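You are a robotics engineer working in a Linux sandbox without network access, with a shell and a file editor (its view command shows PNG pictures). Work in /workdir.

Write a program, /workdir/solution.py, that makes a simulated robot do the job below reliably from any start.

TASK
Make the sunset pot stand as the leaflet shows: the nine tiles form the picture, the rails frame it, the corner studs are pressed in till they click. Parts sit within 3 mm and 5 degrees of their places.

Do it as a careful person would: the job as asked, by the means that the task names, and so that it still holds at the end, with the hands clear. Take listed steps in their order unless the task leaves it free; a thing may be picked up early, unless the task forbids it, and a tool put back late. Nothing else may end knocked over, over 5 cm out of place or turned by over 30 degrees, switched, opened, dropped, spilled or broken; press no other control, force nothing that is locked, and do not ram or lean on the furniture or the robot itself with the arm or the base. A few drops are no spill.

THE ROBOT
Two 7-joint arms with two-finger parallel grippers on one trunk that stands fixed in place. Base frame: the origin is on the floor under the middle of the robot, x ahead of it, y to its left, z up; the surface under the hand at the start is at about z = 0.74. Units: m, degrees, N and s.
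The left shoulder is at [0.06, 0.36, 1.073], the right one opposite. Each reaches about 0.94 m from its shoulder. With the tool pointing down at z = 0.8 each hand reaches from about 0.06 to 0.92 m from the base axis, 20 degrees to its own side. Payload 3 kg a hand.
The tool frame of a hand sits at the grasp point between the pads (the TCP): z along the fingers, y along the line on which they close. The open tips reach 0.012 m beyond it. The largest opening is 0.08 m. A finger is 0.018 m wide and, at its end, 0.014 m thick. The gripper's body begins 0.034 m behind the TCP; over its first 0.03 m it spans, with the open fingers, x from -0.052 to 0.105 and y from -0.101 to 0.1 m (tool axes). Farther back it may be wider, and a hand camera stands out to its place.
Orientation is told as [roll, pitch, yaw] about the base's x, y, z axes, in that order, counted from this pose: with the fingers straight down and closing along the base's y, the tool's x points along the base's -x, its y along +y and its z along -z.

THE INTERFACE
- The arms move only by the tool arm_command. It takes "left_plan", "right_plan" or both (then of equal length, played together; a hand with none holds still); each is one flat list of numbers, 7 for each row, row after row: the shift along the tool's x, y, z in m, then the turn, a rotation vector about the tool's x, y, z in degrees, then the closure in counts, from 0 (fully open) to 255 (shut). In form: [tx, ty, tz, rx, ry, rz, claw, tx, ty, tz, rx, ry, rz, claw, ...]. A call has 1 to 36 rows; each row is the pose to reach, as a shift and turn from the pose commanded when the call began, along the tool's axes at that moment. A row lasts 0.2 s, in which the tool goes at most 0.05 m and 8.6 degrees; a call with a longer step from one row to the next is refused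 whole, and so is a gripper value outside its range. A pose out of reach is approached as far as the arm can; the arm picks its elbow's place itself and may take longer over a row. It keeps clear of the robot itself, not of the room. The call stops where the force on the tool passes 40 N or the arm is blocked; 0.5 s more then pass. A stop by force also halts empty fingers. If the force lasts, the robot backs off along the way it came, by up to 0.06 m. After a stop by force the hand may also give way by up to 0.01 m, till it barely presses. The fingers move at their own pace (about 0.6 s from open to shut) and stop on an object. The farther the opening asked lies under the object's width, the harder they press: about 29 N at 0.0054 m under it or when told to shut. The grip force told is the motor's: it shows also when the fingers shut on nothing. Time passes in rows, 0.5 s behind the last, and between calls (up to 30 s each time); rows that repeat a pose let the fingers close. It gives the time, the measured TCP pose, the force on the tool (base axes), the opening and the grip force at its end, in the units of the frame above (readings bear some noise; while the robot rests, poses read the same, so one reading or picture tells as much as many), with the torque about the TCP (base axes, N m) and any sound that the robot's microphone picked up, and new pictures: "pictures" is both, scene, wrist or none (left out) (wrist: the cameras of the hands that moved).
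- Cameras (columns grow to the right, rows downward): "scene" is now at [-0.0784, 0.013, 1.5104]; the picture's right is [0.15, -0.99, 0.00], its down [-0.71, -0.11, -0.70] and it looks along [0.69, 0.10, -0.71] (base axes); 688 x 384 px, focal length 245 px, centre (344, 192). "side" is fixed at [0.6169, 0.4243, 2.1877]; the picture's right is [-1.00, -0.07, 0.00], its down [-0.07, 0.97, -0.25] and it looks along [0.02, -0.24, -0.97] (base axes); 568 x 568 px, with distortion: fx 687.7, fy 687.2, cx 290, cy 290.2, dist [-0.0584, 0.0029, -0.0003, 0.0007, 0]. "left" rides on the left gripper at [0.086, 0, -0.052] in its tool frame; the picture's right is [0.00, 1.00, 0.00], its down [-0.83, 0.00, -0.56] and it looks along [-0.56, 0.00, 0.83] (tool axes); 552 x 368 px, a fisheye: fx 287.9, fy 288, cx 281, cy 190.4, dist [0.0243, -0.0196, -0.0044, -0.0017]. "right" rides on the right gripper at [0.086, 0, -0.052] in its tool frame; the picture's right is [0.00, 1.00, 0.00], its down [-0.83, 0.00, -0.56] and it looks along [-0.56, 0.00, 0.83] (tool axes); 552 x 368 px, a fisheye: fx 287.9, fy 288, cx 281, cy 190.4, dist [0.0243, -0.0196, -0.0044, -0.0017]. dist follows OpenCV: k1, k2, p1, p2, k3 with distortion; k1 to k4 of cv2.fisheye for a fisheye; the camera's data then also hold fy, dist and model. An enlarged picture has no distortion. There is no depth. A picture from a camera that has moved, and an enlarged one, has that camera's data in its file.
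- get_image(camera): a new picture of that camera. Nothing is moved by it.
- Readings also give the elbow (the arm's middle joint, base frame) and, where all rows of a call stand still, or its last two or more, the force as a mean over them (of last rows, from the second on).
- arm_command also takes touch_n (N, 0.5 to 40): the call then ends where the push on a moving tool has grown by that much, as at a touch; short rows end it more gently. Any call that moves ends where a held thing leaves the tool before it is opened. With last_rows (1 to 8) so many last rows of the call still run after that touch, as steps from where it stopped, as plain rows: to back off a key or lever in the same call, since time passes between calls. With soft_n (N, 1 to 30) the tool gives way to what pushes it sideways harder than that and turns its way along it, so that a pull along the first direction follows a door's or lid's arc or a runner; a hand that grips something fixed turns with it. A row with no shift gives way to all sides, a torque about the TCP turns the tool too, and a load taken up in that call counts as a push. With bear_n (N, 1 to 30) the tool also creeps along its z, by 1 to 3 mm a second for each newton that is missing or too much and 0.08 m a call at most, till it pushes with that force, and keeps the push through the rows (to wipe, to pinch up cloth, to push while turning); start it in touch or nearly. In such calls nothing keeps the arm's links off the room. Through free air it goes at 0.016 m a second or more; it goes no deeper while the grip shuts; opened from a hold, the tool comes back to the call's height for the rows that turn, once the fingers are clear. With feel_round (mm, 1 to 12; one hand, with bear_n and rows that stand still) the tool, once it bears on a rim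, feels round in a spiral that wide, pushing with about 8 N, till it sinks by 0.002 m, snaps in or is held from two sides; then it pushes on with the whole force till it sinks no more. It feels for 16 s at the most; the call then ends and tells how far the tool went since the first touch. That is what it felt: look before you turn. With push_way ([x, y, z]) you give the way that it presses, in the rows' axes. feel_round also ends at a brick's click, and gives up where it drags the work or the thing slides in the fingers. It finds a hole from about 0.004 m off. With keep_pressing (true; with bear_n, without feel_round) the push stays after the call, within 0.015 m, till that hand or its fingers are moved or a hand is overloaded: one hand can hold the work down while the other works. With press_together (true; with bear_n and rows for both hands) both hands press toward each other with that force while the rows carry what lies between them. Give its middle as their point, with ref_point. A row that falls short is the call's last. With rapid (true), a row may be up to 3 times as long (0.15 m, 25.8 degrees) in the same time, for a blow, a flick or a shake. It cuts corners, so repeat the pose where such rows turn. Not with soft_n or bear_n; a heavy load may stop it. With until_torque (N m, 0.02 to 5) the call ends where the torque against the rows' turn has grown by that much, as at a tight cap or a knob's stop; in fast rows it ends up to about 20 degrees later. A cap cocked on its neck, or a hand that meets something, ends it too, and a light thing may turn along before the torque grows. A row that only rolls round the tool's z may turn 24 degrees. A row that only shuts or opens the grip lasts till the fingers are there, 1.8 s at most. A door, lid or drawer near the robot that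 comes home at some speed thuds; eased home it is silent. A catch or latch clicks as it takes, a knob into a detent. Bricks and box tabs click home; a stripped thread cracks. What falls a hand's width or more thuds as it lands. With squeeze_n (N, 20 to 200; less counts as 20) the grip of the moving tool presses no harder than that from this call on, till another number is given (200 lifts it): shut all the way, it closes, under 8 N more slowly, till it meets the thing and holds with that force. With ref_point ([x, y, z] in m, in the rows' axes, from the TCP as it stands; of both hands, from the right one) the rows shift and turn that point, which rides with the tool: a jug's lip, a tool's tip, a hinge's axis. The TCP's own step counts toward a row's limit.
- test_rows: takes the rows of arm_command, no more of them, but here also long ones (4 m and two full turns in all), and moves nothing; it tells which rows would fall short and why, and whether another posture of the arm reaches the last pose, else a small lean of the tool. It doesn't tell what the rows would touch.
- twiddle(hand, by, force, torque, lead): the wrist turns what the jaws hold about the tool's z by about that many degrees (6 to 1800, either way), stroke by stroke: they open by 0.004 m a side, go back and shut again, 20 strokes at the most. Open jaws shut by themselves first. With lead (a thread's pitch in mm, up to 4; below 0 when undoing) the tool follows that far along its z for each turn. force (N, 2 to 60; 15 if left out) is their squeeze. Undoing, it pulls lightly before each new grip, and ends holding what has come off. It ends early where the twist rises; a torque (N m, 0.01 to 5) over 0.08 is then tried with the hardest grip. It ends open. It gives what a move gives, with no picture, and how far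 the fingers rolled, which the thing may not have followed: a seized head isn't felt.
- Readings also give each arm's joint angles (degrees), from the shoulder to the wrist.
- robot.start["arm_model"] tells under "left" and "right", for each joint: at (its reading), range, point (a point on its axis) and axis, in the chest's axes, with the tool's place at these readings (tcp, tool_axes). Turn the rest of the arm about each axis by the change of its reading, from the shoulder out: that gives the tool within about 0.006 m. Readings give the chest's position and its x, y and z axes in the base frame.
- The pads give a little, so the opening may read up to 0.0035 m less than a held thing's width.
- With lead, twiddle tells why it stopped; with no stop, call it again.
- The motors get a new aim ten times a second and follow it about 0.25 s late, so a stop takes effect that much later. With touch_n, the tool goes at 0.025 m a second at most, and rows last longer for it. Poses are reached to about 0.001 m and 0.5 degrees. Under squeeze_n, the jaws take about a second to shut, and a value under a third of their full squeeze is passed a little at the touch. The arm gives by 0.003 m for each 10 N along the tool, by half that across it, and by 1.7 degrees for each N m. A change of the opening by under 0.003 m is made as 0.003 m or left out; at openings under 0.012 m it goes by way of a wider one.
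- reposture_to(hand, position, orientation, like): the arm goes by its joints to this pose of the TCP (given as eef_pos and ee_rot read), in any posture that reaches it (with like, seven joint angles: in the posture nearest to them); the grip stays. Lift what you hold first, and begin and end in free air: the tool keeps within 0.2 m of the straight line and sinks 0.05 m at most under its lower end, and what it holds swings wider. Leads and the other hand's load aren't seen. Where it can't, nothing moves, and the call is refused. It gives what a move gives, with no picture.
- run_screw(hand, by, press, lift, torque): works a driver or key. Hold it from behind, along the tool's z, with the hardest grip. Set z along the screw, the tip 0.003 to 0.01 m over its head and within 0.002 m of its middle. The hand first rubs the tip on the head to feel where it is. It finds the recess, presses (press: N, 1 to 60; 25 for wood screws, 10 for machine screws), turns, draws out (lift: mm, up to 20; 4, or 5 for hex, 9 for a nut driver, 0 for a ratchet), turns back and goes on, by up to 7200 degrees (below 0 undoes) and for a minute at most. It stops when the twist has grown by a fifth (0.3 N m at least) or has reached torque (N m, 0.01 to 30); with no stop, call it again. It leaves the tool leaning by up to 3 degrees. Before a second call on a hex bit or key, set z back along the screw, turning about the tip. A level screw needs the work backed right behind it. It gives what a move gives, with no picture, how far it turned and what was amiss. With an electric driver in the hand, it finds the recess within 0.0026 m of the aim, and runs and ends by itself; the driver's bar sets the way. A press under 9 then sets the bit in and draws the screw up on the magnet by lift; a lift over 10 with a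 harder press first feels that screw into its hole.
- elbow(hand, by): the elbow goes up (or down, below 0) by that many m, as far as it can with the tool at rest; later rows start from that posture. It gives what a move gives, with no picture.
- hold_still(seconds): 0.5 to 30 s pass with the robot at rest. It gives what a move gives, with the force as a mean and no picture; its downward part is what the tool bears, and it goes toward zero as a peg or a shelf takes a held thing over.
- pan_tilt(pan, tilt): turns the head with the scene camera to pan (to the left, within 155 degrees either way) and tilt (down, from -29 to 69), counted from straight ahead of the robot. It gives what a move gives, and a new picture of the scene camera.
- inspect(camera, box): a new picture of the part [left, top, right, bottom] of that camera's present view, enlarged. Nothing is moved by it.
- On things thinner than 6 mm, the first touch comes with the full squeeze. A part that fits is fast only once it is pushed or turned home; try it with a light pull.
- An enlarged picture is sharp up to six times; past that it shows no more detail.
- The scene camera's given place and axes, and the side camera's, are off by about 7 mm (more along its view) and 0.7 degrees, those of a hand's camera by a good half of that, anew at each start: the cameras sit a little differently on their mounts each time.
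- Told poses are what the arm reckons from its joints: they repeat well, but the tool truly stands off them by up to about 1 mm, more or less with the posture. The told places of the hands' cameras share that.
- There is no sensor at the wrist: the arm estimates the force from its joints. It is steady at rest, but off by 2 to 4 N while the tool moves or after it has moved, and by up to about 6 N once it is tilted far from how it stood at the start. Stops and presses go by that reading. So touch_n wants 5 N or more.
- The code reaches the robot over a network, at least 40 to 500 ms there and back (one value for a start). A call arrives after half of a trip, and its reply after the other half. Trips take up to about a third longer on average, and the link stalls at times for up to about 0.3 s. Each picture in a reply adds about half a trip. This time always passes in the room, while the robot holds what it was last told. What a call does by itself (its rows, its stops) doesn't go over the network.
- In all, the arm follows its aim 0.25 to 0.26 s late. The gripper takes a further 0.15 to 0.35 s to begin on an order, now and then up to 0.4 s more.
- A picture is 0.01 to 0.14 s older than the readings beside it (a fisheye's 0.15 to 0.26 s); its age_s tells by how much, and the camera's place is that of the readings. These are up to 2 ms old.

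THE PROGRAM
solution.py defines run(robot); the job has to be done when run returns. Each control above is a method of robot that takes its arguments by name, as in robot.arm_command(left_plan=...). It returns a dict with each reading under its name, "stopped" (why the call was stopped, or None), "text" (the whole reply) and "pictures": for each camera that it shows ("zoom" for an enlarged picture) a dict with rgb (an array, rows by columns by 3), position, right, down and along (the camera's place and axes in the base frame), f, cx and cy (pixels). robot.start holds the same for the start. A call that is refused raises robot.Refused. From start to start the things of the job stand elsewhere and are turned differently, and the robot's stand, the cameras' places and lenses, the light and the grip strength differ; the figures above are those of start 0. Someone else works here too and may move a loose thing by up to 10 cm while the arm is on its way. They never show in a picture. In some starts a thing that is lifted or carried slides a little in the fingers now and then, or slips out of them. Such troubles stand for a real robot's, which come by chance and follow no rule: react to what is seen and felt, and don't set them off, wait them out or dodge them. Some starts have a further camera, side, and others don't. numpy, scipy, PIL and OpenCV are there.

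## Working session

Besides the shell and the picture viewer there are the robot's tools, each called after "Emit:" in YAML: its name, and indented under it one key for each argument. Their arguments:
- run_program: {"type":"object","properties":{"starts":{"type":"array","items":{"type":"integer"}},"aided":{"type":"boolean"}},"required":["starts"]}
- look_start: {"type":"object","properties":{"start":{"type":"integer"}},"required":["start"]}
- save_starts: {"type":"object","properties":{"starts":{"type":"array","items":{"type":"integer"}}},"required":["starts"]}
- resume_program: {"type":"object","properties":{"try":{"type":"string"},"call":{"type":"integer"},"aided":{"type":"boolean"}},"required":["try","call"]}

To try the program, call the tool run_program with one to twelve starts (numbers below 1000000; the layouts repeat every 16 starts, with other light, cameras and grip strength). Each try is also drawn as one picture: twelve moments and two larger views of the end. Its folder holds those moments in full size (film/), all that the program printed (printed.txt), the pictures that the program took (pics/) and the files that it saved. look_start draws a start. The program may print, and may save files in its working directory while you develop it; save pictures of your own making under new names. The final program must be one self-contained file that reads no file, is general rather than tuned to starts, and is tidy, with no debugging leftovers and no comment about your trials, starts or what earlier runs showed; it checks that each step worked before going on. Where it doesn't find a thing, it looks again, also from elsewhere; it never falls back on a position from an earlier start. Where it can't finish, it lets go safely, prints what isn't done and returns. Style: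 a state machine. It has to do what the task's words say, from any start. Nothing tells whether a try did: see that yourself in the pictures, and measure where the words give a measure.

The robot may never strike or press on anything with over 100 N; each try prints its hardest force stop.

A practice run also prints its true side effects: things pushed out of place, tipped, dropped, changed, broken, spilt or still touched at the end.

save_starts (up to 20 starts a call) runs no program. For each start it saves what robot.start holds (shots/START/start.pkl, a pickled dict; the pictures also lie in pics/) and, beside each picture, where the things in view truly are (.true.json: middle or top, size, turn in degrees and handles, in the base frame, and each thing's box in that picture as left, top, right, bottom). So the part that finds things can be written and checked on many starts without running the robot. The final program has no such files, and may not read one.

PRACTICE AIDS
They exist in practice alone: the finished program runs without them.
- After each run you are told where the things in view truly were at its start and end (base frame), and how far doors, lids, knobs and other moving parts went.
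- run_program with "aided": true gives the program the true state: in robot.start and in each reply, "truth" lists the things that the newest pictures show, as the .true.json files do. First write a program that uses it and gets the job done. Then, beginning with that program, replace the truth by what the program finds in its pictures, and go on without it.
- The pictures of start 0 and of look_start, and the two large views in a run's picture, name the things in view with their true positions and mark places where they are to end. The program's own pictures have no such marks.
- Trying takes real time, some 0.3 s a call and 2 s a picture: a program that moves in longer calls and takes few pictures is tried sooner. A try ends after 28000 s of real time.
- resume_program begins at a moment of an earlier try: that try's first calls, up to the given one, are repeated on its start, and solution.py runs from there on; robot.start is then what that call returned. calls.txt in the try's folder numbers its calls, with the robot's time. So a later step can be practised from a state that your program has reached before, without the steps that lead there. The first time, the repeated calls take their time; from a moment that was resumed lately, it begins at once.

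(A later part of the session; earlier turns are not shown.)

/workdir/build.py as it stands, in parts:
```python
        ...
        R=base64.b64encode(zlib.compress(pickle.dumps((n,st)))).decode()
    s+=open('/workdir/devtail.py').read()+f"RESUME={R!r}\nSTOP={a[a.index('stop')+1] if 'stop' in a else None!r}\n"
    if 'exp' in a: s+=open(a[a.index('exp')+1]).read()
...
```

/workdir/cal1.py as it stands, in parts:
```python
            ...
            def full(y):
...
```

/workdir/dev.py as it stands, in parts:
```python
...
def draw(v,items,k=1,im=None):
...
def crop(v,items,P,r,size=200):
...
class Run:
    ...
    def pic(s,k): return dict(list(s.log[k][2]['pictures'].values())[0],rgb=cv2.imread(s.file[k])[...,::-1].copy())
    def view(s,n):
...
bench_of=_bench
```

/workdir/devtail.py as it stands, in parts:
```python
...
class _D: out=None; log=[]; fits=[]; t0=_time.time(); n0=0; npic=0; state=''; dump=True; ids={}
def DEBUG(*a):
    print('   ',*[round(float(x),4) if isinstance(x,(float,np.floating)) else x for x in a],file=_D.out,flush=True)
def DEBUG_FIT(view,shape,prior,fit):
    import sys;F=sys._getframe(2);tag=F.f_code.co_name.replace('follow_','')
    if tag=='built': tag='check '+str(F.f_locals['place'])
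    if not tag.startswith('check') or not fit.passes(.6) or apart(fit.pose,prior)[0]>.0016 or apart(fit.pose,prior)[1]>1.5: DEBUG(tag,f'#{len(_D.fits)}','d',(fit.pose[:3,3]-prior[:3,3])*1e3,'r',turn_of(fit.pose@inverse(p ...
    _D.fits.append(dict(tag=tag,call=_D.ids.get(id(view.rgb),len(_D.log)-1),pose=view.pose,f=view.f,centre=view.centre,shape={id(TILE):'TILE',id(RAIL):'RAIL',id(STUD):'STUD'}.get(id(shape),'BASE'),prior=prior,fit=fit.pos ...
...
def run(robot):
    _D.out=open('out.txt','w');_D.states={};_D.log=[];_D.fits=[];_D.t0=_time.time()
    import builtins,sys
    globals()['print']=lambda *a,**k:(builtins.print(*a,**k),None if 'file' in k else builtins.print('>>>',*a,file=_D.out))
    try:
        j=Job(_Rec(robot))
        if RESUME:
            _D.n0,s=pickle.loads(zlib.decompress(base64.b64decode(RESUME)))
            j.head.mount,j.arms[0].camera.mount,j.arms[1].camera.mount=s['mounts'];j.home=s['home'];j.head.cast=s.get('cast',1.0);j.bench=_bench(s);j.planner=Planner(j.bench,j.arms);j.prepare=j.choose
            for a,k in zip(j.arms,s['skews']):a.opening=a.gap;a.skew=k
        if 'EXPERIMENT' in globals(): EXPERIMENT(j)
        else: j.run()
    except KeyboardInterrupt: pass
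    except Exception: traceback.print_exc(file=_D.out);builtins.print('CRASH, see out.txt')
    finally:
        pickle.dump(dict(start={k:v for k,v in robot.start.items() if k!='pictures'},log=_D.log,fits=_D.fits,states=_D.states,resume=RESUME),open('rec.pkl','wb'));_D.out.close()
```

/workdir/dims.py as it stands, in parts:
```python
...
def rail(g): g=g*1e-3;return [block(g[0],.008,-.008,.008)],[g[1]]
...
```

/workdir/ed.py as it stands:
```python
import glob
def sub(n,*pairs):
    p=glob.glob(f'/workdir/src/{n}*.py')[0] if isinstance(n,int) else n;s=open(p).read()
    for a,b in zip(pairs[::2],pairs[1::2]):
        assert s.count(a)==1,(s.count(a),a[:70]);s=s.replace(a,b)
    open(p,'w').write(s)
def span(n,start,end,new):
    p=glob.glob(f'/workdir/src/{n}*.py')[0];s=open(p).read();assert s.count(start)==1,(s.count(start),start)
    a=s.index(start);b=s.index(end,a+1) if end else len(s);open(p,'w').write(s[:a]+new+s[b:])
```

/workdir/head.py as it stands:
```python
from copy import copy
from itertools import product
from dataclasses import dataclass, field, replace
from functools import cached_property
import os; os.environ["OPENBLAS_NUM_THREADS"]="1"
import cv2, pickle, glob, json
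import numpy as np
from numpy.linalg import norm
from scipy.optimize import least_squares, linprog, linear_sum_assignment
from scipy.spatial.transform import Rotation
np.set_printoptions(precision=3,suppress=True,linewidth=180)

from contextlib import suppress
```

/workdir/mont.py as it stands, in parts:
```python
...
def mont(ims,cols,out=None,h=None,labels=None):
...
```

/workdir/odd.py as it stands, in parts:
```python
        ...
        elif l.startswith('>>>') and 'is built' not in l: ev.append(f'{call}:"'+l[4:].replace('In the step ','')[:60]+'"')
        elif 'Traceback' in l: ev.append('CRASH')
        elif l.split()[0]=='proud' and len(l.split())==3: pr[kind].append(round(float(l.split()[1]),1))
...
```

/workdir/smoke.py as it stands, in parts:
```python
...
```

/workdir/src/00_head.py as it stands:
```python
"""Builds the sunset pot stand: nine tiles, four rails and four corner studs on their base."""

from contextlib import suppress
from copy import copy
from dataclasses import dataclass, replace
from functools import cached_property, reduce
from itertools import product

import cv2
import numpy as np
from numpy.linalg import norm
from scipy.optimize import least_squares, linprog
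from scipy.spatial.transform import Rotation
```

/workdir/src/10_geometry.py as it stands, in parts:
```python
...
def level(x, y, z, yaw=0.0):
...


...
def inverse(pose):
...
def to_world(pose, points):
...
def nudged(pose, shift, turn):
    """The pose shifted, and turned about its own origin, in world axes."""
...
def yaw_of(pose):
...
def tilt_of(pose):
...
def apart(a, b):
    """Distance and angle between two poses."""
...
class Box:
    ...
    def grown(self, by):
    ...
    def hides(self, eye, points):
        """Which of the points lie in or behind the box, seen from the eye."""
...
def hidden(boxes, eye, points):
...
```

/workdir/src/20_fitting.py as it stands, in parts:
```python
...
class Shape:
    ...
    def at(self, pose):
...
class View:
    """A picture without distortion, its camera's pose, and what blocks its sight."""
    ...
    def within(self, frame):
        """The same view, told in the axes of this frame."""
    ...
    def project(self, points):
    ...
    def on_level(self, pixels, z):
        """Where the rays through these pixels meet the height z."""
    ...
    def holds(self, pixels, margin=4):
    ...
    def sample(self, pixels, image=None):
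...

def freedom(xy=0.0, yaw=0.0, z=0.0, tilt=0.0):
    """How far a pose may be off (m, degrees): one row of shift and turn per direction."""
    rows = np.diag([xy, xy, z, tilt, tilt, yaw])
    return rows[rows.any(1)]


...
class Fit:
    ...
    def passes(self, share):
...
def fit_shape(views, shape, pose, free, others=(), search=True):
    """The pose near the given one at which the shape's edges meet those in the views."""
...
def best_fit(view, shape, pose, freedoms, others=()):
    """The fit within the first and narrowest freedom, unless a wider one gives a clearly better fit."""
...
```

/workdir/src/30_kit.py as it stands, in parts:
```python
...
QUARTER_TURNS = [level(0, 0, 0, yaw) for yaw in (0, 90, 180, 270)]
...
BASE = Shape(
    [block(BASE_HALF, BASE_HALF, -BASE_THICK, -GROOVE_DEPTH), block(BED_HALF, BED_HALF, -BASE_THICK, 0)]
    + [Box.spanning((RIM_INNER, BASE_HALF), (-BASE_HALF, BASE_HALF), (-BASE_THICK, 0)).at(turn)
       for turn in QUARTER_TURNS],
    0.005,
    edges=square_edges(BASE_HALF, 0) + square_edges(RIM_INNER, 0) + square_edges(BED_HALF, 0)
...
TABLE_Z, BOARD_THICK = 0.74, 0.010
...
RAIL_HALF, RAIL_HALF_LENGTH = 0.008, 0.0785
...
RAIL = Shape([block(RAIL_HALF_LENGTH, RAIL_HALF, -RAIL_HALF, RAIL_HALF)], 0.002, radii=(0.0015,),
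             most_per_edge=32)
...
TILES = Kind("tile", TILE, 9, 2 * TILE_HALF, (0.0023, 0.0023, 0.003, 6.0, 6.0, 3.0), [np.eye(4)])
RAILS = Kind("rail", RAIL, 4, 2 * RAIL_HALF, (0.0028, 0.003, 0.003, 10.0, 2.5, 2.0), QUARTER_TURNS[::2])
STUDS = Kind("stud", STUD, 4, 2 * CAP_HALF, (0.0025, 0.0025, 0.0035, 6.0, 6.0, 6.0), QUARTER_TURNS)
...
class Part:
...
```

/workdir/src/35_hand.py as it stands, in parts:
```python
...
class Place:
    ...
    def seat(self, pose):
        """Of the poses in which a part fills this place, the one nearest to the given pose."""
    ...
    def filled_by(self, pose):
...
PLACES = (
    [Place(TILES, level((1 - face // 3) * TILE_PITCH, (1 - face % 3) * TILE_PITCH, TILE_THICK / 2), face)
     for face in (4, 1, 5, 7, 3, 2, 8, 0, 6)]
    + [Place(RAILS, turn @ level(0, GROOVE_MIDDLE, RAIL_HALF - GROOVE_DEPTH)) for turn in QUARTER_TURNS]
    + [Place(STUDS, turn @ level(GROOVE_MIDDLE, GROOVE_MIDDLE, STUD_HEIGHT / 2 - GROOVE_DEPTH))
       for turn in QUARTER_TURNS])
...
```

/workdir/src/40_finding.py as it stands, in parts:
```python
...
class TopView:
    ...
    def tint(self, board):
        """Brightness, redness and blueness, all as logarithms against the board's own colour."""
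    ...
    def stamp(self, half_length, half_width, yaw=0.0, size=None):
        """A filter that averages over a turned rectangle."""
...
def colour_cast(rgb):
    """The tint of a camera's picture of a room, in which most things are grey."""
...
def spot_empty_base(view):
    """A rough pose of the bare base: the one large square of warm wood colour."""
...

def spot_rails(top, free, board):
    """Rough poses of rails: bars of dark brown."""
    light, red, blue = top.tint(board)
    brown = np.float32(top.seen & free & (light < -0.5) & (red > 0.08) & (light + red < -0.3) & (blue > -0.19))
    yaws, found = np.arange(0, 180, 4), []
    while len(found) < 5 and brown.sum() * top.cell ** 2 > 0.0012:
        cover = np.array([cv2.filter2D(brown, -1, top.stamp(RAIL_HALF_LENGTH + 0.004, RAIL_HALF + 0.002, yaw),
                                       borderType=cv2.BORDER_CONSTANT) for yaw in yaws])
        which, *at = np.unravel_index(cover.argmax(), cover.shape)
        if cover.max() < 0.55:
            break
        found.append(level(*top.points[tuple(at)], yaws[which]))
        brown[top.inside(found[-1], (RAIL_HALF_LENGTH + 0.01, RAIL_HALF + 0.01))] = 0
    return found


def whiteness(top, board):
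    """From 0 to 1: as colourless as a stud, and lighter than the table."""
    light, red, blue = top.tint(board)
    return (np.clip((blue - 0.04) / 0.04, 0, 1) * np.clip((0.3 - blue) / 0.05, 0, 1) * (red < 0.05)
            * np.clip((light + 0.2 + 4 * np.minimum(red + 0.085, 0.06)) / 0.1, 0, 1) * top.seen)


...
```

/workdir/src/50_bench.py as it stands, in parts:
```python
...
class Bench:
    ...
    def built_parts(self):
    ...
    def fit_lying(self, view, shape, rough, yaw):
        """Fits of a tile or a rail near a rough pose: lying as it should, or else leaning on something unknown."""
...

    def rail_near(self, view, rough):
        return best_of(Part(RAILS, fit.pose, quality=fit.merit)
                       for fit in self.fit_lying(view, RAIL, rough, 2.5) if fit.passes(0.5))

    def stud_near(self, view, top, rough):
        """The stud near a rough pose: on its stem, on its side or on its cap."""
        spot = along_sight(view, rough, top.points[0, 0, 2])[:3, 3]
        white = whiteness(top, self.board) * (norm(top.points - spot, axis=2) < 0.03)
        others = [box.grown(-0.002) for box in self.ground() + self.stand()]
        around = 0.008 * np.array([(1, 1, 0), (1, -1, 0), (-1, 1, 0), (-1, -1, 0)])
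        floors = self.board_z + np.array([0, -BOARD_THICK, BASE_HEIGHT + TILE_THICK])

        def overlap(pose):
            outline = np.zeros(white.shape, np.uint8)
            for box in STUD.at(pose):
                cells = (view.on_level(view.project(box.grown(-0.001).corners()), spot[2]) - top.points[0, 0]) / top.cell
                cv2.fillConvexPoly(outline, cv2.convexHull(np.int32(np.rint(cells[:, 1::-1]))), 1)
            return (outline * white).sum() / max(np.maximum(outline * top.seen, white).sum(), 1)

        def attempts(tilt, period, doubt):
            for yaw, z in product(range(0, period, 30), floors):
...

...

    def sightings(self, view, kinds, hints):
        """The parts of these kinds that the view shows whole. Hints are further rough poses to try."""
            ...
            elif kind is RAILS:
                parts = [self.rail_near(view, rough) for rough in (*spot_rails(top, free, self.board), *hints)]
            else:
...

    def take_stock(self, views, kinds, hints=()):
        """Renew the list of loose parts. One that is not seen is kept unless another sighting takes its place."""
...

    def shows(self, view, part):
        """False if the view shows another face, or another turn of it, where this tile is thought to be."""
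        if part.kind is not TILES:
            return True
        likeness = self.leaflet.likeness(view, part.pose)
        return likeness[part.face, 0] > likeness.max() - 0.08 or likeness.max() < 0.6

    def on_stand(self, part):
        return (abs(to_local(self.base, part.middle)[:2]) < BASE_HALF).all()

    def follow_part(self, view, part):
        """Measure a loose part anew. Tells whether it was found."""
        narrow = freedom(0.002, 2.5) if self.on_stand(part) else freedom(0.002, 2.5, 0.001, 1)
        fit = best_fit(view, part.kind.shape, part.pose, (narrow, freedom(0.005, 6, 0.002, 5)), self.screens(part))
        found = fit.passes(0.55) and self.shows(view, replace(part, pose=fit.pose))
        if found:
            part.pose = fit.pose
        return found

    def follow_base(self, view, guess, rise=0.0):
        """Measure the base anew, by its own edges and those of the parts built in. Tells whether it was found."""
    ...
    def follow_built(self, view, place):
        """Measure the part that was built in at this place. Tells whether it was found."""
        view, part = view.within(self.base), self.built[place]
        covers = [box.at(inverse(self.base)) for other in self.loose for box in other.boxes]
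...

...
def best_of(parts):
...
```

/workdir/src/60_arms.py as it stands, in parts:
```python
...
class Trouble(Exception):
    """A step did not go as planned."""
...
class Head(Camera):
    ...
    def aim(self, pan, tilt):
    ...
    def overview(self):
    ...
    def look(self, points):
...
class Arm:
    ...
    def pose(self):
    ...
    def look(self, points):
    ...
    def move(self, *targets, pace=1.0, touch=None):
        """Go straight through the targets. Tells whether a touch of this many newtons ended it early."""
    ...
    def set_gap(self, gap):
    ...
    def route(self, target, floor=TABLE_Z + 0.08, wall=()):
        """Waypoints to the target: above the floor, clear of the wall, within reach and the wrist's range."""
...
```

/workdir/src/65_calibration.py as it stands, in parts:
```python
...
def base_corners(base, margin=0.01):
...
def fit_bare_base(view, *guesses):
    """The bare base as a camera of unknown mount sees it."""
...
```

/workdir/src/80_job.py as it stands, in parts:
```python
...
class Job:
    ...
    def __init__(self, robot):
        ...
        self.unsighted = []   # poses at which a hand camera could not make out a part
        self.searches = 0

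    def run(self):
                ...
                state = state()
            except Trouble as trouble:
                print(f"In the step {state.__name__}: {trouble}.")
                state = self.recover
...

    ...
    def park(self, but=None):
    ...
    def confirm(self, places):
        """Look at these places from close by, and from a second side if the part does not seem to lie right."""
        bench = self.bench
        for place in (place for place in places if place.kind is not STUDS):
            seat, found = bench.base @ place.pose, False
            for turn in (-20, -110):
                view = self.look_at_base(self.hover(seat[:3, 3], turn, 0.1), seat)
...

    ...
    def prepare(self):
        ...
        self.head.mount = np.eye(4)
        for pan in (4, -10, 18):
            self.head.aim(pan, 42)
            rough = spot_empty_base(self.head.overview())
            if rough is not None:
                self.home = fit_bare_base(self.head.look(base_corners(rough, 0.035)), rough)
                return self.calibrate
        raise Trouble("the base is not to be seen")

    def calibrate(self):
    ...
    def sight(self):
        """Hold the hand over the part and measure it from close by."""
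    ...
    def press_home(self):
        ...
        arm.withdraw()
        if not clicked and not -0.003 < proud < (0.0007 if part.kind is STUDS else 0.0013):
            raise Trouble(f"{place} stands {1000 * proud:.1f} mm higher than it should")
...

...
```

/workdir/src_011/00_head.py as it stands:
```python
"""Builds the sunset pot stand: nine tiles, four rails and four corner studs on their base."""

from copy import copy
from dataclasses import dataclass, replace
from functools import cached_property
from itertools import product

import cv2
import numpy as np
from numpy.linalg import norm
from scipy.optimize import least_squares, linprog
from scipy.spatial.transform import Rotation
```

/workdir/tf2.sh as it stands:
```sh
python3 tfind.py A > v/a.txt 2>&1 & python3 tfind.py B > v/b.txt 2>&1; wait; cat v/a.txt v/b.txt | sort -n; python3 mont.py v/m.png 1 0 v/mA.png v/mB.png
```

```bash
cd /workdir && cat > /tmp/t.py <<'E'
import sys;sys.path.insert(0,'/workdir')
from dev import *
R=Run('016_start46');ims=[];L=[]
for k in (271,278,291):
    b=bench_of(R.states[k]);print(k,[(p.kind.name,p.middle,round(tilt_of(p.pose))) for p in b.loose])
s=R.states[271];b=bench_of(s)
for k in (269,270): ims.append(draw(View(R.pic(k),s['mounts'][0]),[(p.kind.shape,p.pose) for p in b.loose]));L.append(str(k))
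for k in range(271,278):
    if R.log[k][0]=='inspect': ims.append(R.pic(k)['rgb'][...,::-1]);L.append(str(k))
for n in (82,84,86): ims.append(draw(R.view(n),[(RAIL,R.fits[n]['fit'])]));L.append(f'#{n}')
mont(ims,4,'v/m.png',h=250,labels=L)
E
python3 /tmp/t.py
```

```text
271 [('stud', array([ 0.62 , -0.166,  0.763]), 0), ('stud', array([ 0.606, -0.281,  0.763]), 0), ('stud', array([ 0.708, -0.125,  0.763]), 0), ('stud', array([ 0.82 , -0.115,  0.763]), 0), ('rail', array([ 0.795, -0.214,  0.758]), 0), ('rail', array([ 0.772, -0.175,  0.758]), 0), ('rail', array([ 0.816, -0.273,  0.758]), 0)]
278 [('rail', array([ 0.794, -0.215,  0.758]), 0), ('rail', array([ 0.772, -0.177,  0.758]), 0), ('rail', array([ 0.685, -0.041,  0.768]), 0), ('stud', array([ 0.62 , -0.166,  0.763]), 0), ('stud', array([ 0.606, -0.281,  0.763]), 0), ('stud', array([ 0.708, -0.125,  0.763]), 0), ('stud', array([ 0.82 , -0.115,  0.763]), 0), ('rail', array([ 0.816, -0.273,  0.758]), 0)]
291 [('rail', array([ 0.754, -0.247,  0.76 ]), 2), ('rail', array([ 0.794, -0.215,  0.758]), 0), ('rail', array([ 0.772, -0.177,  0.758]), 0), ('stud', array([ 0.62 , -0.166,  0.763]), 0), ('stud', array([ 0.606, -0.281,  0.763]), 0), ('stud', array([ 0.708, -0.125,  0.763]), 0), ('stud', array([ 0.82 , -0.115,  0.763]), 0), ('rail', array([ 0.816, -0.273,  0.758]), 0)]
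```

View /workdir/v/m.png

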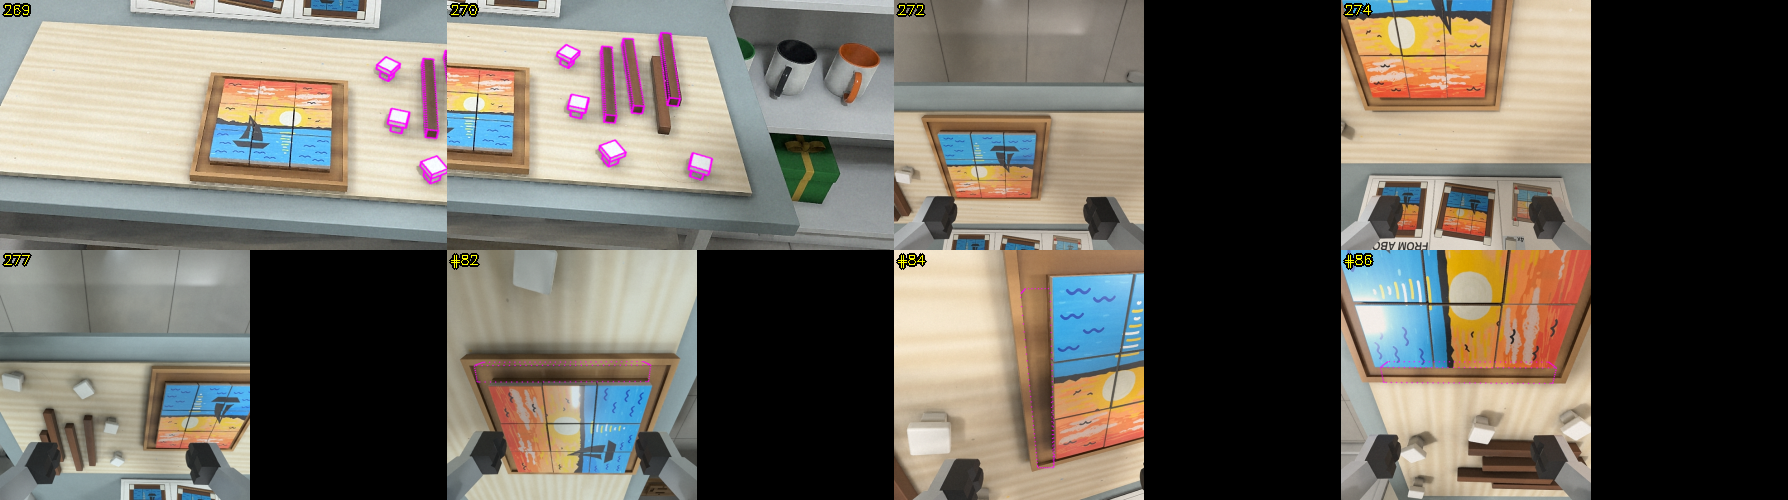

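```bash
cd /workdir && cat > /tmp/t.py <<'E'
import sys;sys.path.insert(0,'/workdir')
from dev import *
def col(v,pose):
    P=to_world(pose,[(x,y,0) for x in np.linspace(-.07,.07,29) for y in(-.003,0,.003)])+(0,0,.008);u=v.project(P);ok=v.holds(u)&~hidden(v.blockers,v.eye,P)
    if ok.sum()<20: return None
    r,g,b=v.sample(u[ok][None])[0].T;h=(g-b)/np.maximum(r-b,1)
    return np.median(h),np.median((r-b)/r),np.median(np.log(b/g)),np.median(g),np.mean((r>g)&(h<.42)&(h>0)&(b>.66*g))
T=[];F=[]
for D in sorted(glob.glob('runs/01[46]*')):
    R=Run(D[5:]);w=[k for k in range(12) if R.log[k][0]=='pan_tilt'][0];cast=colour_cast(R.pic(w)['rgb']);rails=False
    for n,f in enumerate(R.fits):
        if f['shape']=='RAIL' and f['tag']!='look_at_load' and f['share']>.7 or f['tag']=='base' and not rails and n%2:
            v=R.view(n)
            if R.log[f['call']][1]['camera']=='scene': v.image=np.float32(v.image/cast)
            if f['shape']=='RAIL': rails=True;c=col(v,f['fit']);T+=[(*c,int(D.split('start')[1]),n)] if c else []
            else: F+=[(*c,int(D.split('start')[1]),n) for c in(col(v,f['fit']@p.pose) for p in PLACES[9:13]) if c]
T=np.array(T);F=np.array(F);print(len(T),len(F))
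for A in T,F: print(np.percentile(A[:,:5],(0,1,10,50,90,99,100),axis=0).T)
im=np.full((500,700,3),255,np.uint8)
for A,c in (F,(0,0,255)),(T,(0,140,0)):
    for a in A: cv2.circle(im,(int(np.clip(a[0],0,1)*700),int(np.clip(a[1],0,1)*600)),2,c,-1)
cv2.imwrite('v/m.png',im)
E
python3 /tmp/t.py
```

```text
295 123
[[  0.123   0.25    0.305   0.353   0.381   0.416   0.423]
 [  0.156   0.239   0.317   0.386   0.446   0.501   0.525]
 [ -0.348  -0.315  -0.256  -0.2    -0.137  -0.082  -0.025]
 [ 53.983  60.117  71.255  97.048 110.124 128.031 147.44 ]
 [  0.46    0.575   0.966   1.      1.      1.      1.   ]]
[[  0.427   0.429   0.455   0.497   0.596   0.8     0.985]
 [  0.088   0.108   0.242   0.465   0.519   0.554   0.557]
 [ -0.467  -0.458  -0.432  -0.357  -0.171  -0.087  -0.069]
 [ 64.98   71.717  89.806 127.196 193.16  229.272 254.172]
 [  0.      0.      0.      0.      0.047   0.29    0.333]]
```

View /workdir/v/m.png

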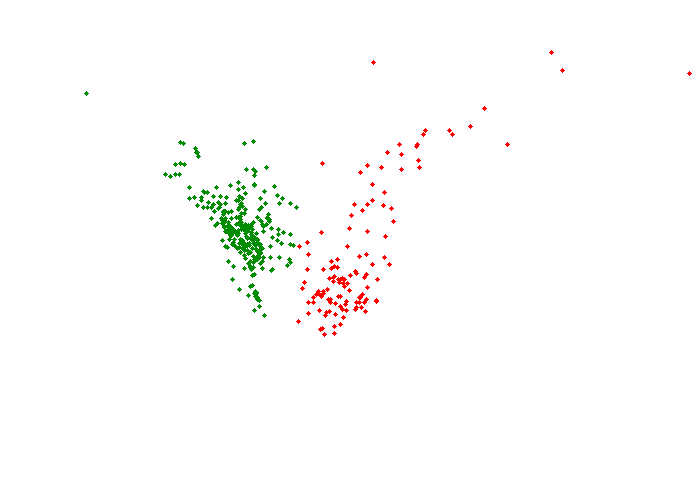

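```bash
cd /workdir && cat > /tmp/e.py <<'E'
import sys;sys.path.insert(0,'/workdir')
from ed import *
sub(20,'''

def freedom(xy''','''
    def yellowness(self, points):
        """The usual hue at these points, from 0 for red to 1 for yellow; NaN if they are out of sight."""
        pixels = self.project(points)
        seen = self.holds(pixels) & ~hidden(self.blockers, self.eye, points)
        red, green, blue = self.sample(pixels[None])[0, seen].T
        return np.median((green - blue) / np.maximum(red - blue, 1)) if seen.sum() > 9 else np.nan


def freedom(xy''')
span(50,'''    def shows(self''','''    def on_stand''','''    def shows(self, view, part):
        """False if the view shows another face or turn of it in place of a tile, or the base's wood in place of a rail."""
        if part.kind is TILES:
            likeness = self.leaflet.likeness(view, part.pose)
            return likeness[part.face, 0] > likeness.max() - 0.08 or likeness.max() < 0.6
        if part.kind is RAILS and self.on_stand(part):
            line = np.linspace((-0.07, 0, 0), (0.07, 0, 0), 40)
            rim = np.vstack([to_world(self.base @ turn, 1.4 * line + (0, 0.1, 0)) for turn in QUARTER_TURNS])
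            covers = [box.grown(0.001) for other in [part, *self.built_parts()] for box in other.boxes]
            wood = view.yellowness(rim[~hidden(covers, view.eye, rim)])
            return not view.yellowness(to_world(part.pose, line + (0, 0, RAIL_HALF))) > wood - 0.05
        return True

''')
E
python3 /tmp/e.py; cat > /tmp/t.py <<'E'
import sys;sys.path.insert(0,'/workdir')
from dev import *
vals=[];o=View.yellowness
def spy(s,p): vals.append(o(s,p));return vals[-1]
View.yellowness=spy
T=[];F=[]
for D in sorted(glob.glob('runs/01[46]*')):
    R=Run(D[5:]);w=[k for k in range(12) if R.log[k][0]=='pan_tilt'][0];cast=colour_cast(R.pic(w)['rgb']);ks=sorted(R.states)
    for n,f in enumerate(R.fits):
        if f['tag']=='base' and f['share']>.55:
            s=R.states[max(k for k in ks if k<=f['call'])];b=bench_of(s);b.base=f['fit']
            if len(b.built)<8 or s['state']=='fit_in' and 9<=len(b.built)<13: continue
            v=R.view(n)
            if R.log[f['call']][1]['camera']=='scene': v.image=np.float32(v.image/cast)
            for p in PLACES[9:13]:
                b.shows(v,Part(RAILS,b.base@p.pose));(T if p in b.built else F).append((vals[-2]-vals[-1],vals[-2],vals[-1],int(D.split('start')[1]),n))
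for A in T,F:
    A=np.array(A);print(len(A),(np.isnan(A[:,1])&~np.isnan(A[:,2])).sum());A=A[~np.isnan(A[:,0])];print(len(A),np.percentile(A[:,0],(0,1,5,50,95,99,100)));A=A[np.argsort(A[:,0])];print(A[:4] if len(A)>400 else A[-4:])
E
python3 /tmp/t.py
```

```text
963 39
795 [0.061 0.089 0.101 0.142 0.201 0.246 0.405]
[[  0.061   0.433   0.372  44.    104.   ]
 [  0.067   0.433   0.366  44.    104.   ]
 [  0.08    0.446   0.366  44.    116.   ]
 [  0.082   0.505   0.423  33.    113.   ]]
305 0
220 [-5.306 -0.556 -0.229  0.013  0.06   0.071  0.173]
[[ 0.071  0.552  0.481 33.    81.   ]
 [ 0.071  0.532  0.461 34.    62.   ]
 [ 0.107  0.499  0.392 46.    85.   ]
 [ 0.173  0.46   0.287 38.    72.   ]]
```

```bash
cd /workdir && cat > /tmp/e.py <<'E'
import sys;sys.path.insert(0,'/workdir')
from ed import *
sub(50,'> wood - 0.05','> wood - 0.06')
span(50,'''        view, part = view.within(self.base), self.built[place]''','''        if found:
            part.pose = fit.pose
        return found

    def doubtful''','''        part = self.built[place]
        covers = [box.at(inverse(self.base)) for other in self.loose for box in other.boxes]
        covers += [box.grown(-0.0005) for other in [BASE, *self.built.values()] if other is not part for box in other.boxes]
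        freedoms = freedom(0.0007, 0.7), freedom(0.003, 3)
        fit = best_fit(view.within(self.base), part.kind.shape, place.seat(part.pose), freedoms, covers)
        found = fit.passes(0.58) and self.shows(view, replace(part, pose=self.base @ fit.pose))
''')
span(40,'def spot_rails','def whiteness','''def brownness(top, board):
    """1 where the view is as dark a brown as the rails, else 0."""
    light, red, blue = top.tint(board)
    return np.float32(top.seen & (light < -0.5) & (red > 0.08) & (light + red < -0.3) & (blue > -0.19))


def spot_rail(top, brown):
    """A rough pose of a rail: the best bar of brown, if there is one."""
    if brown.sum() * top.cell ** 2 < 0.0012:
        return None
    yaws = np.arange(0, 180, 4)
    cover = np.array([cv2.filter2D(brown, -1, top.stamp(RAIL_HALF_LENGTH + 0.004, RAIL_HALF + 0.002, yaw),
                                   borderType=cv2.BORDER_CONSTANT) for yaw in yaws])
    which, *at = np.unravel_index(cover.argmax(), cover.shape)
    return level(*top.points[tuple(at)], yaws[which]) if cover.max() > 0.45 else None


''')
span(50,'    def rail_near','    def stud_near','''    def rail_near(self, view, rough):
        fits = [fit for fit in self.fit_lying(view, RAIL, rough, 2.5) if fit.passes(0.5)]
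        return best_of(part for part in (Part(RAILS, fit.pose, quality=fit.merit) for fit in fits) if self.shows(view, part))

    def rails_in(self, view, top, free):
        """The rails in a view. Each that is found is wiped out, so that its neighbours stand out."""
        brown, under = brownness(top, self.board) * free, view.on_level(view.project(top.points), TABLE_Z)
        for _ in range(2 * RAILS.count):
            rough = spot_rail(top, brown)
            if rough is None:
                return
            starts = (rough @ level(*off, 0) for off in ((0, 0), (0, 0.008), (0, -0.008), (0.015, 0), (-0.015, 0)))
            part = next(filter(None, (self.rail_near(view, start) for start in starts)), None)
            brown[(part.boxes if part else RAIL.at(rough))[0].grown(0.001).hides(view.eye, under)] = 0
            yield part

''')
sub(50,'''[self.rail_near(view, rough) for rough in (*spot_rails(top, free, self.board), *hints)]''','''[*self.rails_in(view, top, free), *(self.rail_near(view, rough) for rough in hints)]''')
sub(80,'''        if not clicked and not -0.003 < proud < (0.0007 if part.kind is STUDS else 0.0013):''','''        low, high = (-0.003, 0.0007) if part.kind is STUDS else (-0.0015, 0.0013)
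        if not clicked and not low < proud < high:''')
E
python3 /tmp/e.py; cat > /tmp/t.py <<'E'
import sys;sys.path.insert(0,'/workdir')
from dev import *
import dev
R=Run('016_start46');s=R.states[266];b=bench_of(s);cast=colour_cast(R.pic([k for k in range(12) if R.log[k][0]=='pan_tilt'][0])['rgb'])
b.take_stock([View(R.pic(k),s['mounts'][0],cast) for k in (268,269,270)],[RAILS]);print([(p.middle,round(p.quality,2)) for p in b.loose if p.kind is RAILS])
res=[];dev.DEBUG_FIT=lambda v,s,p,f:res.append(f);T={}
for D in sorted(glob.glob('runs/01[46]*')):
    R=Run(D[5:]);ks=sorted(R.states)
    for n,f in enumerate(R.fits):
        if f['tag']=='base':base=f
        if f['tag'].startswith('check') and f['shape']!='TILE':
            s=R.states[max(k for k in ks if k<=f['call'])];b=bench_of(s);b.base=base['fit'];v=R.view(n).within(inverse(b.base));p=[p for p in PLACES if str(p)==f['tag'][6:]][0]
            ok=b.follow_built(v,p);r=res[-1];T.setdefault((f['shape'],R.log[f['call']][1]['camera']=='scene'),[]).append((f['share'],r.share,r.weakest,apart(r.pose,f['fit'])[0]*1e3,ok,p.filled_by(r.pose)))
for k,A in T.items(): A=np.array(A);print(k,len(A),A[:,4:].mean(0),np.percentile(A[:,:4],(0,5,50,100),axis=0).T.round(2).tolist())
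E
python3 /tmp/t.py
```

```text
[(array([ 0.795, -0.214,  0.758]), np.float64(0.79)), (array([ 0.816, -0.274,  0.758]), np.float64(0.74)), (array([ 0.772, -0.175,  0.758]), np.float64(0.69))]
('RAIL', False) 71 [0.972 1.   ] [[0.55, 0.57, 0.84, 0.97], [0.58, 0.69, 0.86, 0.97], [0.12, 0.46, 0.75, 0.98], [0.0, 0.0, 0.0, 2.13]]
('STUD', False) 56 [1. 1.] [[0.65, 0.69, 0.81, 0.93], [0.65, 0.74, 0.86, 0.96], [0.57, 0.66, 0.85, 1.0], [0.0, 0.0, 0.0, 0.06]]
('RAIL', True) 155 [1.    0.987] [[0.6, 0.64, 0.79, 1.0], [0.64, 0.69, 0.88, 1.0], [0.5, 0.69, 0.91, 1.0], [0.0, 0.0, 0.03, 3.6]]
('STUD', True) 131 [1. 1.] [[0.54, 0.59, 0.68, 0.86], [0.58, 0.62, 0.69, 0.87], [0.42, 0.59, 0.64, 0.67], [0.0, 0.0, 0.01, 0.12]]
```

```bash
cd /workdir && cat > /tmp/t.py <<'E'
import sys;sys.path.insert(0,'/workdir')
from dev import *
import dev
R=Run('016_start46');s=R.states[266];b=bench_of(s);cast=colour_cast(R.pic([k for k in range(12) if R.log[k][0]=='pan_tilt'][0])['rgb'])
o=Bench.fit_lying;ims=[]
def spy(self,view,shape,rough,yaw):
    r=o(self,view,shape,rough,yaw);print(rough[:3,3],round(yaw_of(rough)),[(f.pose[:3,3],round(float(f.share),2),round(float(f.weakest),2)) for f in r])
    ims.append(crop(view,[(RAIL,rough,(0,255,0))]+[(RAIL,f.pose) for f in r[:1]],np.array((.78,-.25,.758)),.09,300));return r
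Bench.fit_lying=spy
print([(p.middle,p.quality) for p in b.sightings(View(R.pic(270),s['mounts'][0],cast),[RAILS],())])
mont(ims,5,'v/m.png')
E
python3 /tmp/t.py
```

```text
[ 0.788 -0.263  0.76 ] 168 [(array([ 0.795, -0.273,  0.758]), 0.68, 0.08)]
[ 0.786 -0.271  0.76 ] 168 [(array([ 0.793, -0.273,  0.758]), 0.65, 0.04)]
[ 0.79  -0.255  0.76 ] 168 [(array([ 0.795, -0.253,  0.758]), 0.59, 0.12), (array([ 0.791, -0.252,  0.76 ]), 0.59, 0.12)]
[ 0.773 -0.26   0.76 ] 168 [(array([ 0.775, -0.252,  0.758]), 0.66, 0.0)]
[ 0.803 -0.266  0.76 ] 168 [(array([ 0.8  , -0.274,  0.758]), 0.7, 0.29)]
[ 0.796 -0.213  0.76 ] 0 [(array([ 0.795, -0.214,  0.758]), 0.96, 0.96)]
[ 0.774 -0.175  0.76 ] 0 [(array([ 0.772, -0.175,  0.758]), 0.87, 0.82)]
[ 0.816 -0.275  0.76 ] 0 [(array([ 0.816, -0.274,  0.758]), 0.9, 0.91)]
[(array([ 0.795, -0.214,  0.758]), np.float64(0.790460415544181)), (array([ 0.772, -0.175,  0.758]), np.float64(0.6892055262779367)), (array([ 0.816, -0.274,  0.758]), np.float64(0.7414939488830238))]
```

View /workdir/v/m.png

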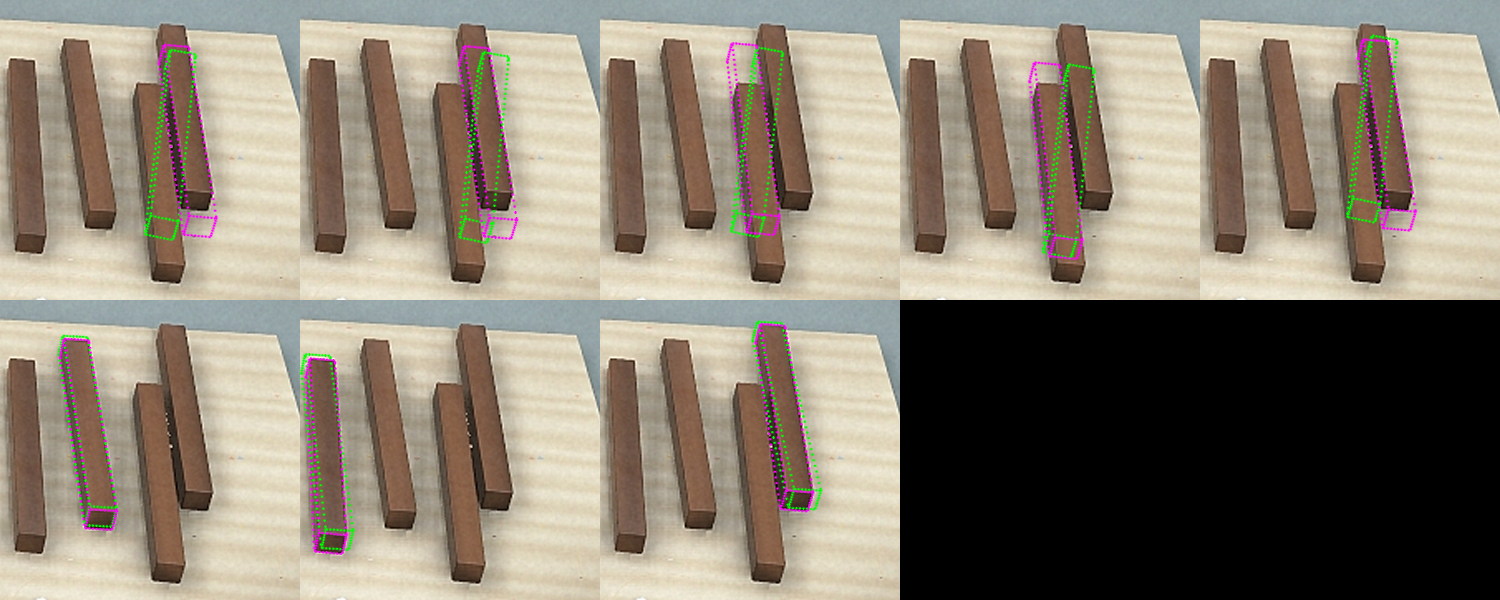

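```bash
cd /workdir && cat > /tmp/e.py <<'E'
import sys;sys.path.insert(0,'/workdir')
from ed import *
span(50,'    def rail_near','    def stud_near','''    def rail_near(self, view, rough):
        """The rail near a rough pose. Where only its sides fit, its ends are sought along them."""
        fits = self.fit_lying(view, RAIL, rough, 2.5)
        sides = max(fits, key=lambda fit: fit.merit)
        if sides.share > 0.45 and not sides.passes(0.65):
            fits += [fit_shape([view], RAIL, sides.pose @ level(shift, 0, 0), freedom(0.003, 1))
                     for shift in np.linspace(-0.055, 0.055, 12)]
        parts = [Part(RAILS, fit.pose, quality=fit.merit) for fit in fits if fit.passes(0.5)]
        return best_of(part for part in parts if self.shows(view, part))

    def rails_in(self, view, top, free):
        """The rails in a view. Each is wiped out once it is found, so that its neighbours stand out."""
        brown, under = brownness(top, self.board) * free, view.on_level(view.project(top.points), TABLE_Z)
        for _ in range(2 * RAILS.count):
            rough = spot_rail(top, brown)
            if rough is None:
                return
            part = self.rail_near(view, rough)
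            brown[(part.boxes if part else RAIL.at(rough))[0].grown(0.001).hides(view.eye, under)] = 0
            yield part

''')
E
python3 /tmp/e.py; python3 /tmp/t.py | tail -1; bash tf2.sh | grep -v '\[9, 4, 4\].*\[\]$'
```

```text
[(array([ 0.816, -0.274,  0.758]), np.float64(0.7471379033450423)), (array([ 0.795, -0.214,  0.758]), np.float64(0.790460415544181)), (array([ 0.772, -0.175,  0.758]), np.float64(0.6892055262779367)), (array([ 0.756, -0.251,  0.758]), np.float64(0.742472611778769))]
1 [9, 4, 3] [1.57, 0.72, 1.05] [-0.22 -0.46] 0.62 1.3mm 18s ['corner stud[0.552, -0.1] e110 y-39 t-72']
23 [9, 4, 4] [1.6, 0.61, 1.01] [-0.22 -0.46] 0.62 0.8mm 18s ['shore tile[0.814, 0.518] e2 y4 t-2']
36 [9, 4, 4] [1.58, 0.66, 0.88] [-0.22 -0.46] 0.62 2.3mm 20s ['sail tile[0.655, 0.528] e3 y0 t0']
```

```bash
cd /workdir && for r in runs/01[46]*; do echo -n "${r:5} "; grep -E "^    (way|home)" $r/out.txt | tr -s ' ' | tr '\n' ' ' | sed -E 's/way/|/g; s/(\.[0-9])[0-9]+/\1/g'; echo; done
```

```text
014_start0  home [789.7 50.3 763.3] [790.0 48.9 763.7]  | [103.3 0.5 -0.0] -0.0  | [11.4 0.2 0.3] 0.1  | [-0.5 0.6 0.3] -0.2 
014_start21  home [790.7 -48.9 763.1] [790.6 -50.1 763.9]  | [103.9 -1.0 -0.4] 0.2  | [11.8 -0.8 -0.4] 0.3  | [-1.0 -1.1 -0.4 ] 0.3 
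014_start23  home [790.0 99.8 764.1] [790.0 99.7 763.6]  | [103.7 0.8 -0.2] -0.0  | [15.3 -0.2 -0.1] 0.2  | [-0.6 -1.2 -0.3] 0.2 
014_start25  home [789.6 49.8 764.1] [789.8 49.9 764.3]  | [103.1 -0.4 -0.0] 0.0  | [11.6 -0.9 0.0] -0.2  | [ 0.2 -1.0 0.3] 0.1 
014_start27  home [790.1 -49.9 763.9 ] [790.9 -50.2 764.6] 
014_start33  home [790.4 150.3 763.4] [790.4 148.3 762.2]  | [104.1 -3.4 -0.9] 0.5  | [13.2 -0.8 -0.7] -0.2  | [ 1.3 -1.7 -0.6] 0.2  | [ 1.3 -1.3 -0.9] 0.2  | [ 0.9 -1.3 -0.6] 0.2 
016_start34  home [789.9 -50. 763.5] [790.0 -49.6 763.8]  | [103.8 1.0 -0.4 ] -0.2  | [12.3 0.5 -0.2] -0.2  | [-0.6 0.7 -0.3] -0.2 
016_start36  home [790.1 99.8 763.4] [790.3 99.6 763.5]  | [102.6 2.1 -0.2] -0.1  | [13.3 -0.4 -0.0] -0.0  | [ 0.8 -0.4 0.0] -0.1 
016_start38  home [790.2 49.3 764.3] [790.1 49.7 763.9]  | [102.7 1.0 -0.3] -0.2  | [11.8 -0.2 -0.3] 0.4  | [ 0.2 -0.5 -0. ] 0.0 
016_start40  home [790.0 50.1 763.7] [790.2 49.5 763.4]  | [104.0 0.5 -0.3] -0.2  | [12.0 -0.8 -0.1] 0.0  | [ 0.3 -0.5 -0.2] -0.2 
016_start42  home [790.2 0.0 764.2] [789.8 -0.1 763.4]  | [103.3 -0.5 -0.1] 0.5  | [13.0 0.5 0.3] -0.0  | [0.7 0.6 0.5] -0.0 
016_start44  home [789.6 49.8 763.0] [790.2 50.0 763.9]  | [104.0 0.1 0.1] -0.0  | [11.2 0.5 0.5] -0.0  | [0.1 1.2 0.5] -0.2 
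016_start45  home [790.7 100.7 764.4] [790.3 99.9 764.0]  | [102.8 0.3 -0. ] -0.1  | [11.7 -1.2 0.0] -0.3  | [ 0.6 -0.9 -0.0] 0.0 
016_start46  home [790.6 51.0 763.9] [791.2 48.8 764.1]  | [103.7 -0.2 0.5] 0.1  | [11.4 -0.0 0.5] 0.1  | [-0.5 -0.0 0.7] 0.1 
016_start47  home [790.0 150.6 763.4] [790.1 150.6 764.6]  | [103.4 -0.0 0.4] -0.0  | [12.6 0.2 0.6] -0.0  | [0.6 0.0 0.6] -0.0 
016_start51  home [789.7 49.8 763.8] [789.8 50.3 763.7]  home [789.8 49.7 763.9] [789.7 50.3 763.6]  home [789.8 49.8 763.7] [789.8 50.2 763.6]  home [789.8 49.8 763.8] [789.7 50.2 763.7]  home [789.8 49.8 763.7] [789.8 50.2 763.8]  home [789.8 49.7 763.8] [789.7 50.3 763.8]  home [789.8 49.7 763.8] [789.6 50.5 763.6]  home [789.7 49.6 763.8] [789.8 50.3 763.7]  home [789.9 49.8 763.9] [789.8 50.3 763.8]  home [789.9 49.9 763.8] [789.5 50.3 763.7] 
```

```bash
cd /workdir && cat > /tmp/e.py <<'E'
import sys;sys.path.insert(0,'/workdir')
from ed import *
sub(80,'''            except Trouble as trouble:
                print(f"In the step''','''            except (Trouble, ValueError, IndexError, cv2.error) as trouble:
                DEBUG_TRACE(trouble)
                print(f"In the step''',
'''        for pan in (4, -10, 18):
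            self.head.aim(pan, 42)
            rough = spot_empty_base(self.head.overview())
            if rough is not None:
                self.home = fit_bare_base(self.head.look(base_corners(rough, 0.035)), rough)
                return self.calibrate
        raise Trouble("the base is not to be seen")
''','''        self.head.aim(*next(self.head_poses))
        rough = spot_empty_base(self.head.overview())
        if rough is None:
            raise Trouble("the base is not to be seen")
        self.home = fit_bare_base(self.head.look(base_corners(rough, 0.035)), rough)
        return self.calibrate
''',
'''        self.searches = 0
''','''        self.head_poses = cycle([(4, 42), (-6, 38), (14, 46), (0, 32), (8, 52)])
        self.search_turns = cycle([0, -70, 40, -130])
''',
'''        bench = self.bench
        turn = (0, -70, 40, -130)[self.searches % 4]
        self.searches += 1
''','''        bench, turn = self.bench, next(self.search_turns)
''')
sub('src/00_head.py','import product','import cycle, product')
sub('devtail.py','def DEBUG_FIT','''def DEBUG_TRACE(e):
    if not isinstance(e,Trouble): traceback.print_exc(file=_D.out)
def DEBUG_FIT''',
"globals()['print']=lambda *a,**k:(builtins.print(*a,**k),","globals()['print']=lambda *a,**k:(None if 'file' not in k and 'EXPERIMENT' in globals() and a[0].startswith('In the') else builtins.print(*a,**k),")
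E
python3 /tmp/e.py; cat > faults.py <<'E'

def EXPERIMENT(j):
    rng=np.random.default_rng(int(abs(j.link.readings['left_eef_pos'][0])*1e4)+SEED)
    travel=Job.travel;look=Job.look_at_load;S=dict(n=0)
    def bad_travel(self,arm,target):
        if arm.load and self.errand.place and S['n']<MOST and rng.random()<PDROP:
            S['n']+=1;self.park(but=arm);R=self.route(arm,target);f=min(rng.uniform(.25,1.25),1)
            arm.move(*R[:max(1,round(f*len(R)))]);k,arm.load=arm.load.kind,None
            DEBUG('FAULT drop',k.name,round(f,2),arm.pose[:3,3]*1000)
            arm.set_gap(k.width+.008);arm.set_gap(k.width-.008)
            raise Trouble(f'FAULT {k.name}')
        travel(self,arm,target)
    def bad_look(self,arm):
        import sys
        look(self,arm)
        if sys._getframe(1).f_code.co_name=='fit_in' and S['n']<MOST and rng.random()<POFF:
            S['n']+=1;d=rng.normal(size=3)*(.0025,.002,2);DEBUG('FAULT off',arm.load.kind.name,d*(1e3,1e3,1))
            arm.load.pose=nudged(arm.load.pose,(d[0],d[1],0),(0,0,d[2]))
    Job.travel=bad_travel;Job.look_at_load=bad_look
    try: j.run()
    finally: Job.travel=travel;Job.look_at_load=look
SEED,MOST,PDROP,POFF=0,8,.25,.15
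E
sed -i "s/        elif 'Traceback' in l/        elif 'FAULT off' in l: ev.append(f'{call}:OFF-'+l.split()[2])\n        elif 'Traceback' in l/" odd.py
python3 build.py && python3 smoke.py 016_start42 2>&1 | tail -2; python3 build.py exp faults.py stop "sum(' recover' in l for l in open('out.txt'))>18"
```

```text
2272 lines
Not done: the far tile, the right tile, the near tile, the left tile, the far right tile, the near right tile, the far left tile, the near left tile, the left rail, the near rail, the right rail, the far rail, the far left stud, the near left stud, the near right stud, the far right stud
calls 98 of 475
2294 lines
```

```bash
cd /workdir && grep -m3 -B6 '>>>' /tmp/sm/out.txt | cut -c1-170 | head -12; grep -c Traceback /tmp/sm/out.txt; grep -A6 -m1 '^\[8[5-9]\].*sight' runs/016_start42/out.txt | cut -c1-170; python3 build.py;  python3 smoke.py 016_start34 2>&1 | tail -2; grep -c Traceback /tmp/sm/out.txt; python3 build.py exp faults.py stop "sum(' recover' in l for l in open('out.txt'))>18"
```

```text
    look_at_load #13 d [ 0.13 -0.01 -0.13] r [-0.11  0.01  0.03] s 0.95 w 0.75 m 0.77 n 111
    off [-0.1  -0.27  0.74] [-0.04  0.12 -0.17] [-0.5, 1.2, 2.0] 0.0
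[92] t=180 real=25 check_stand 
    base #14 d [ 0.09 -0.29 -0.06] r [ 0.    0.   -0.03] s 0.91 w 0.86 m 0.70 n 645
[94] t=182 real=25 choose 
[94] t=182 real=25 sight carry left tile 1 at [607.   244.5  754.84] tilt 0 lean 0 depth 0.0085 open 0.066 cost 0.1 -> the far tile
>>> In the step sight: the left arm fell short.
[97] t=193 real=25 recover 
[97] t=193 real=25 survey 
>>> In the step survey: the left arm fell short.
[99] t=194 real=25 recover 
[99] t=194 real=25 survey 
0
2272 lines
Not done: the far left stud, the near left stud, the near right stud, the far right stud
calls 338 of 458
0
2294 lines
```

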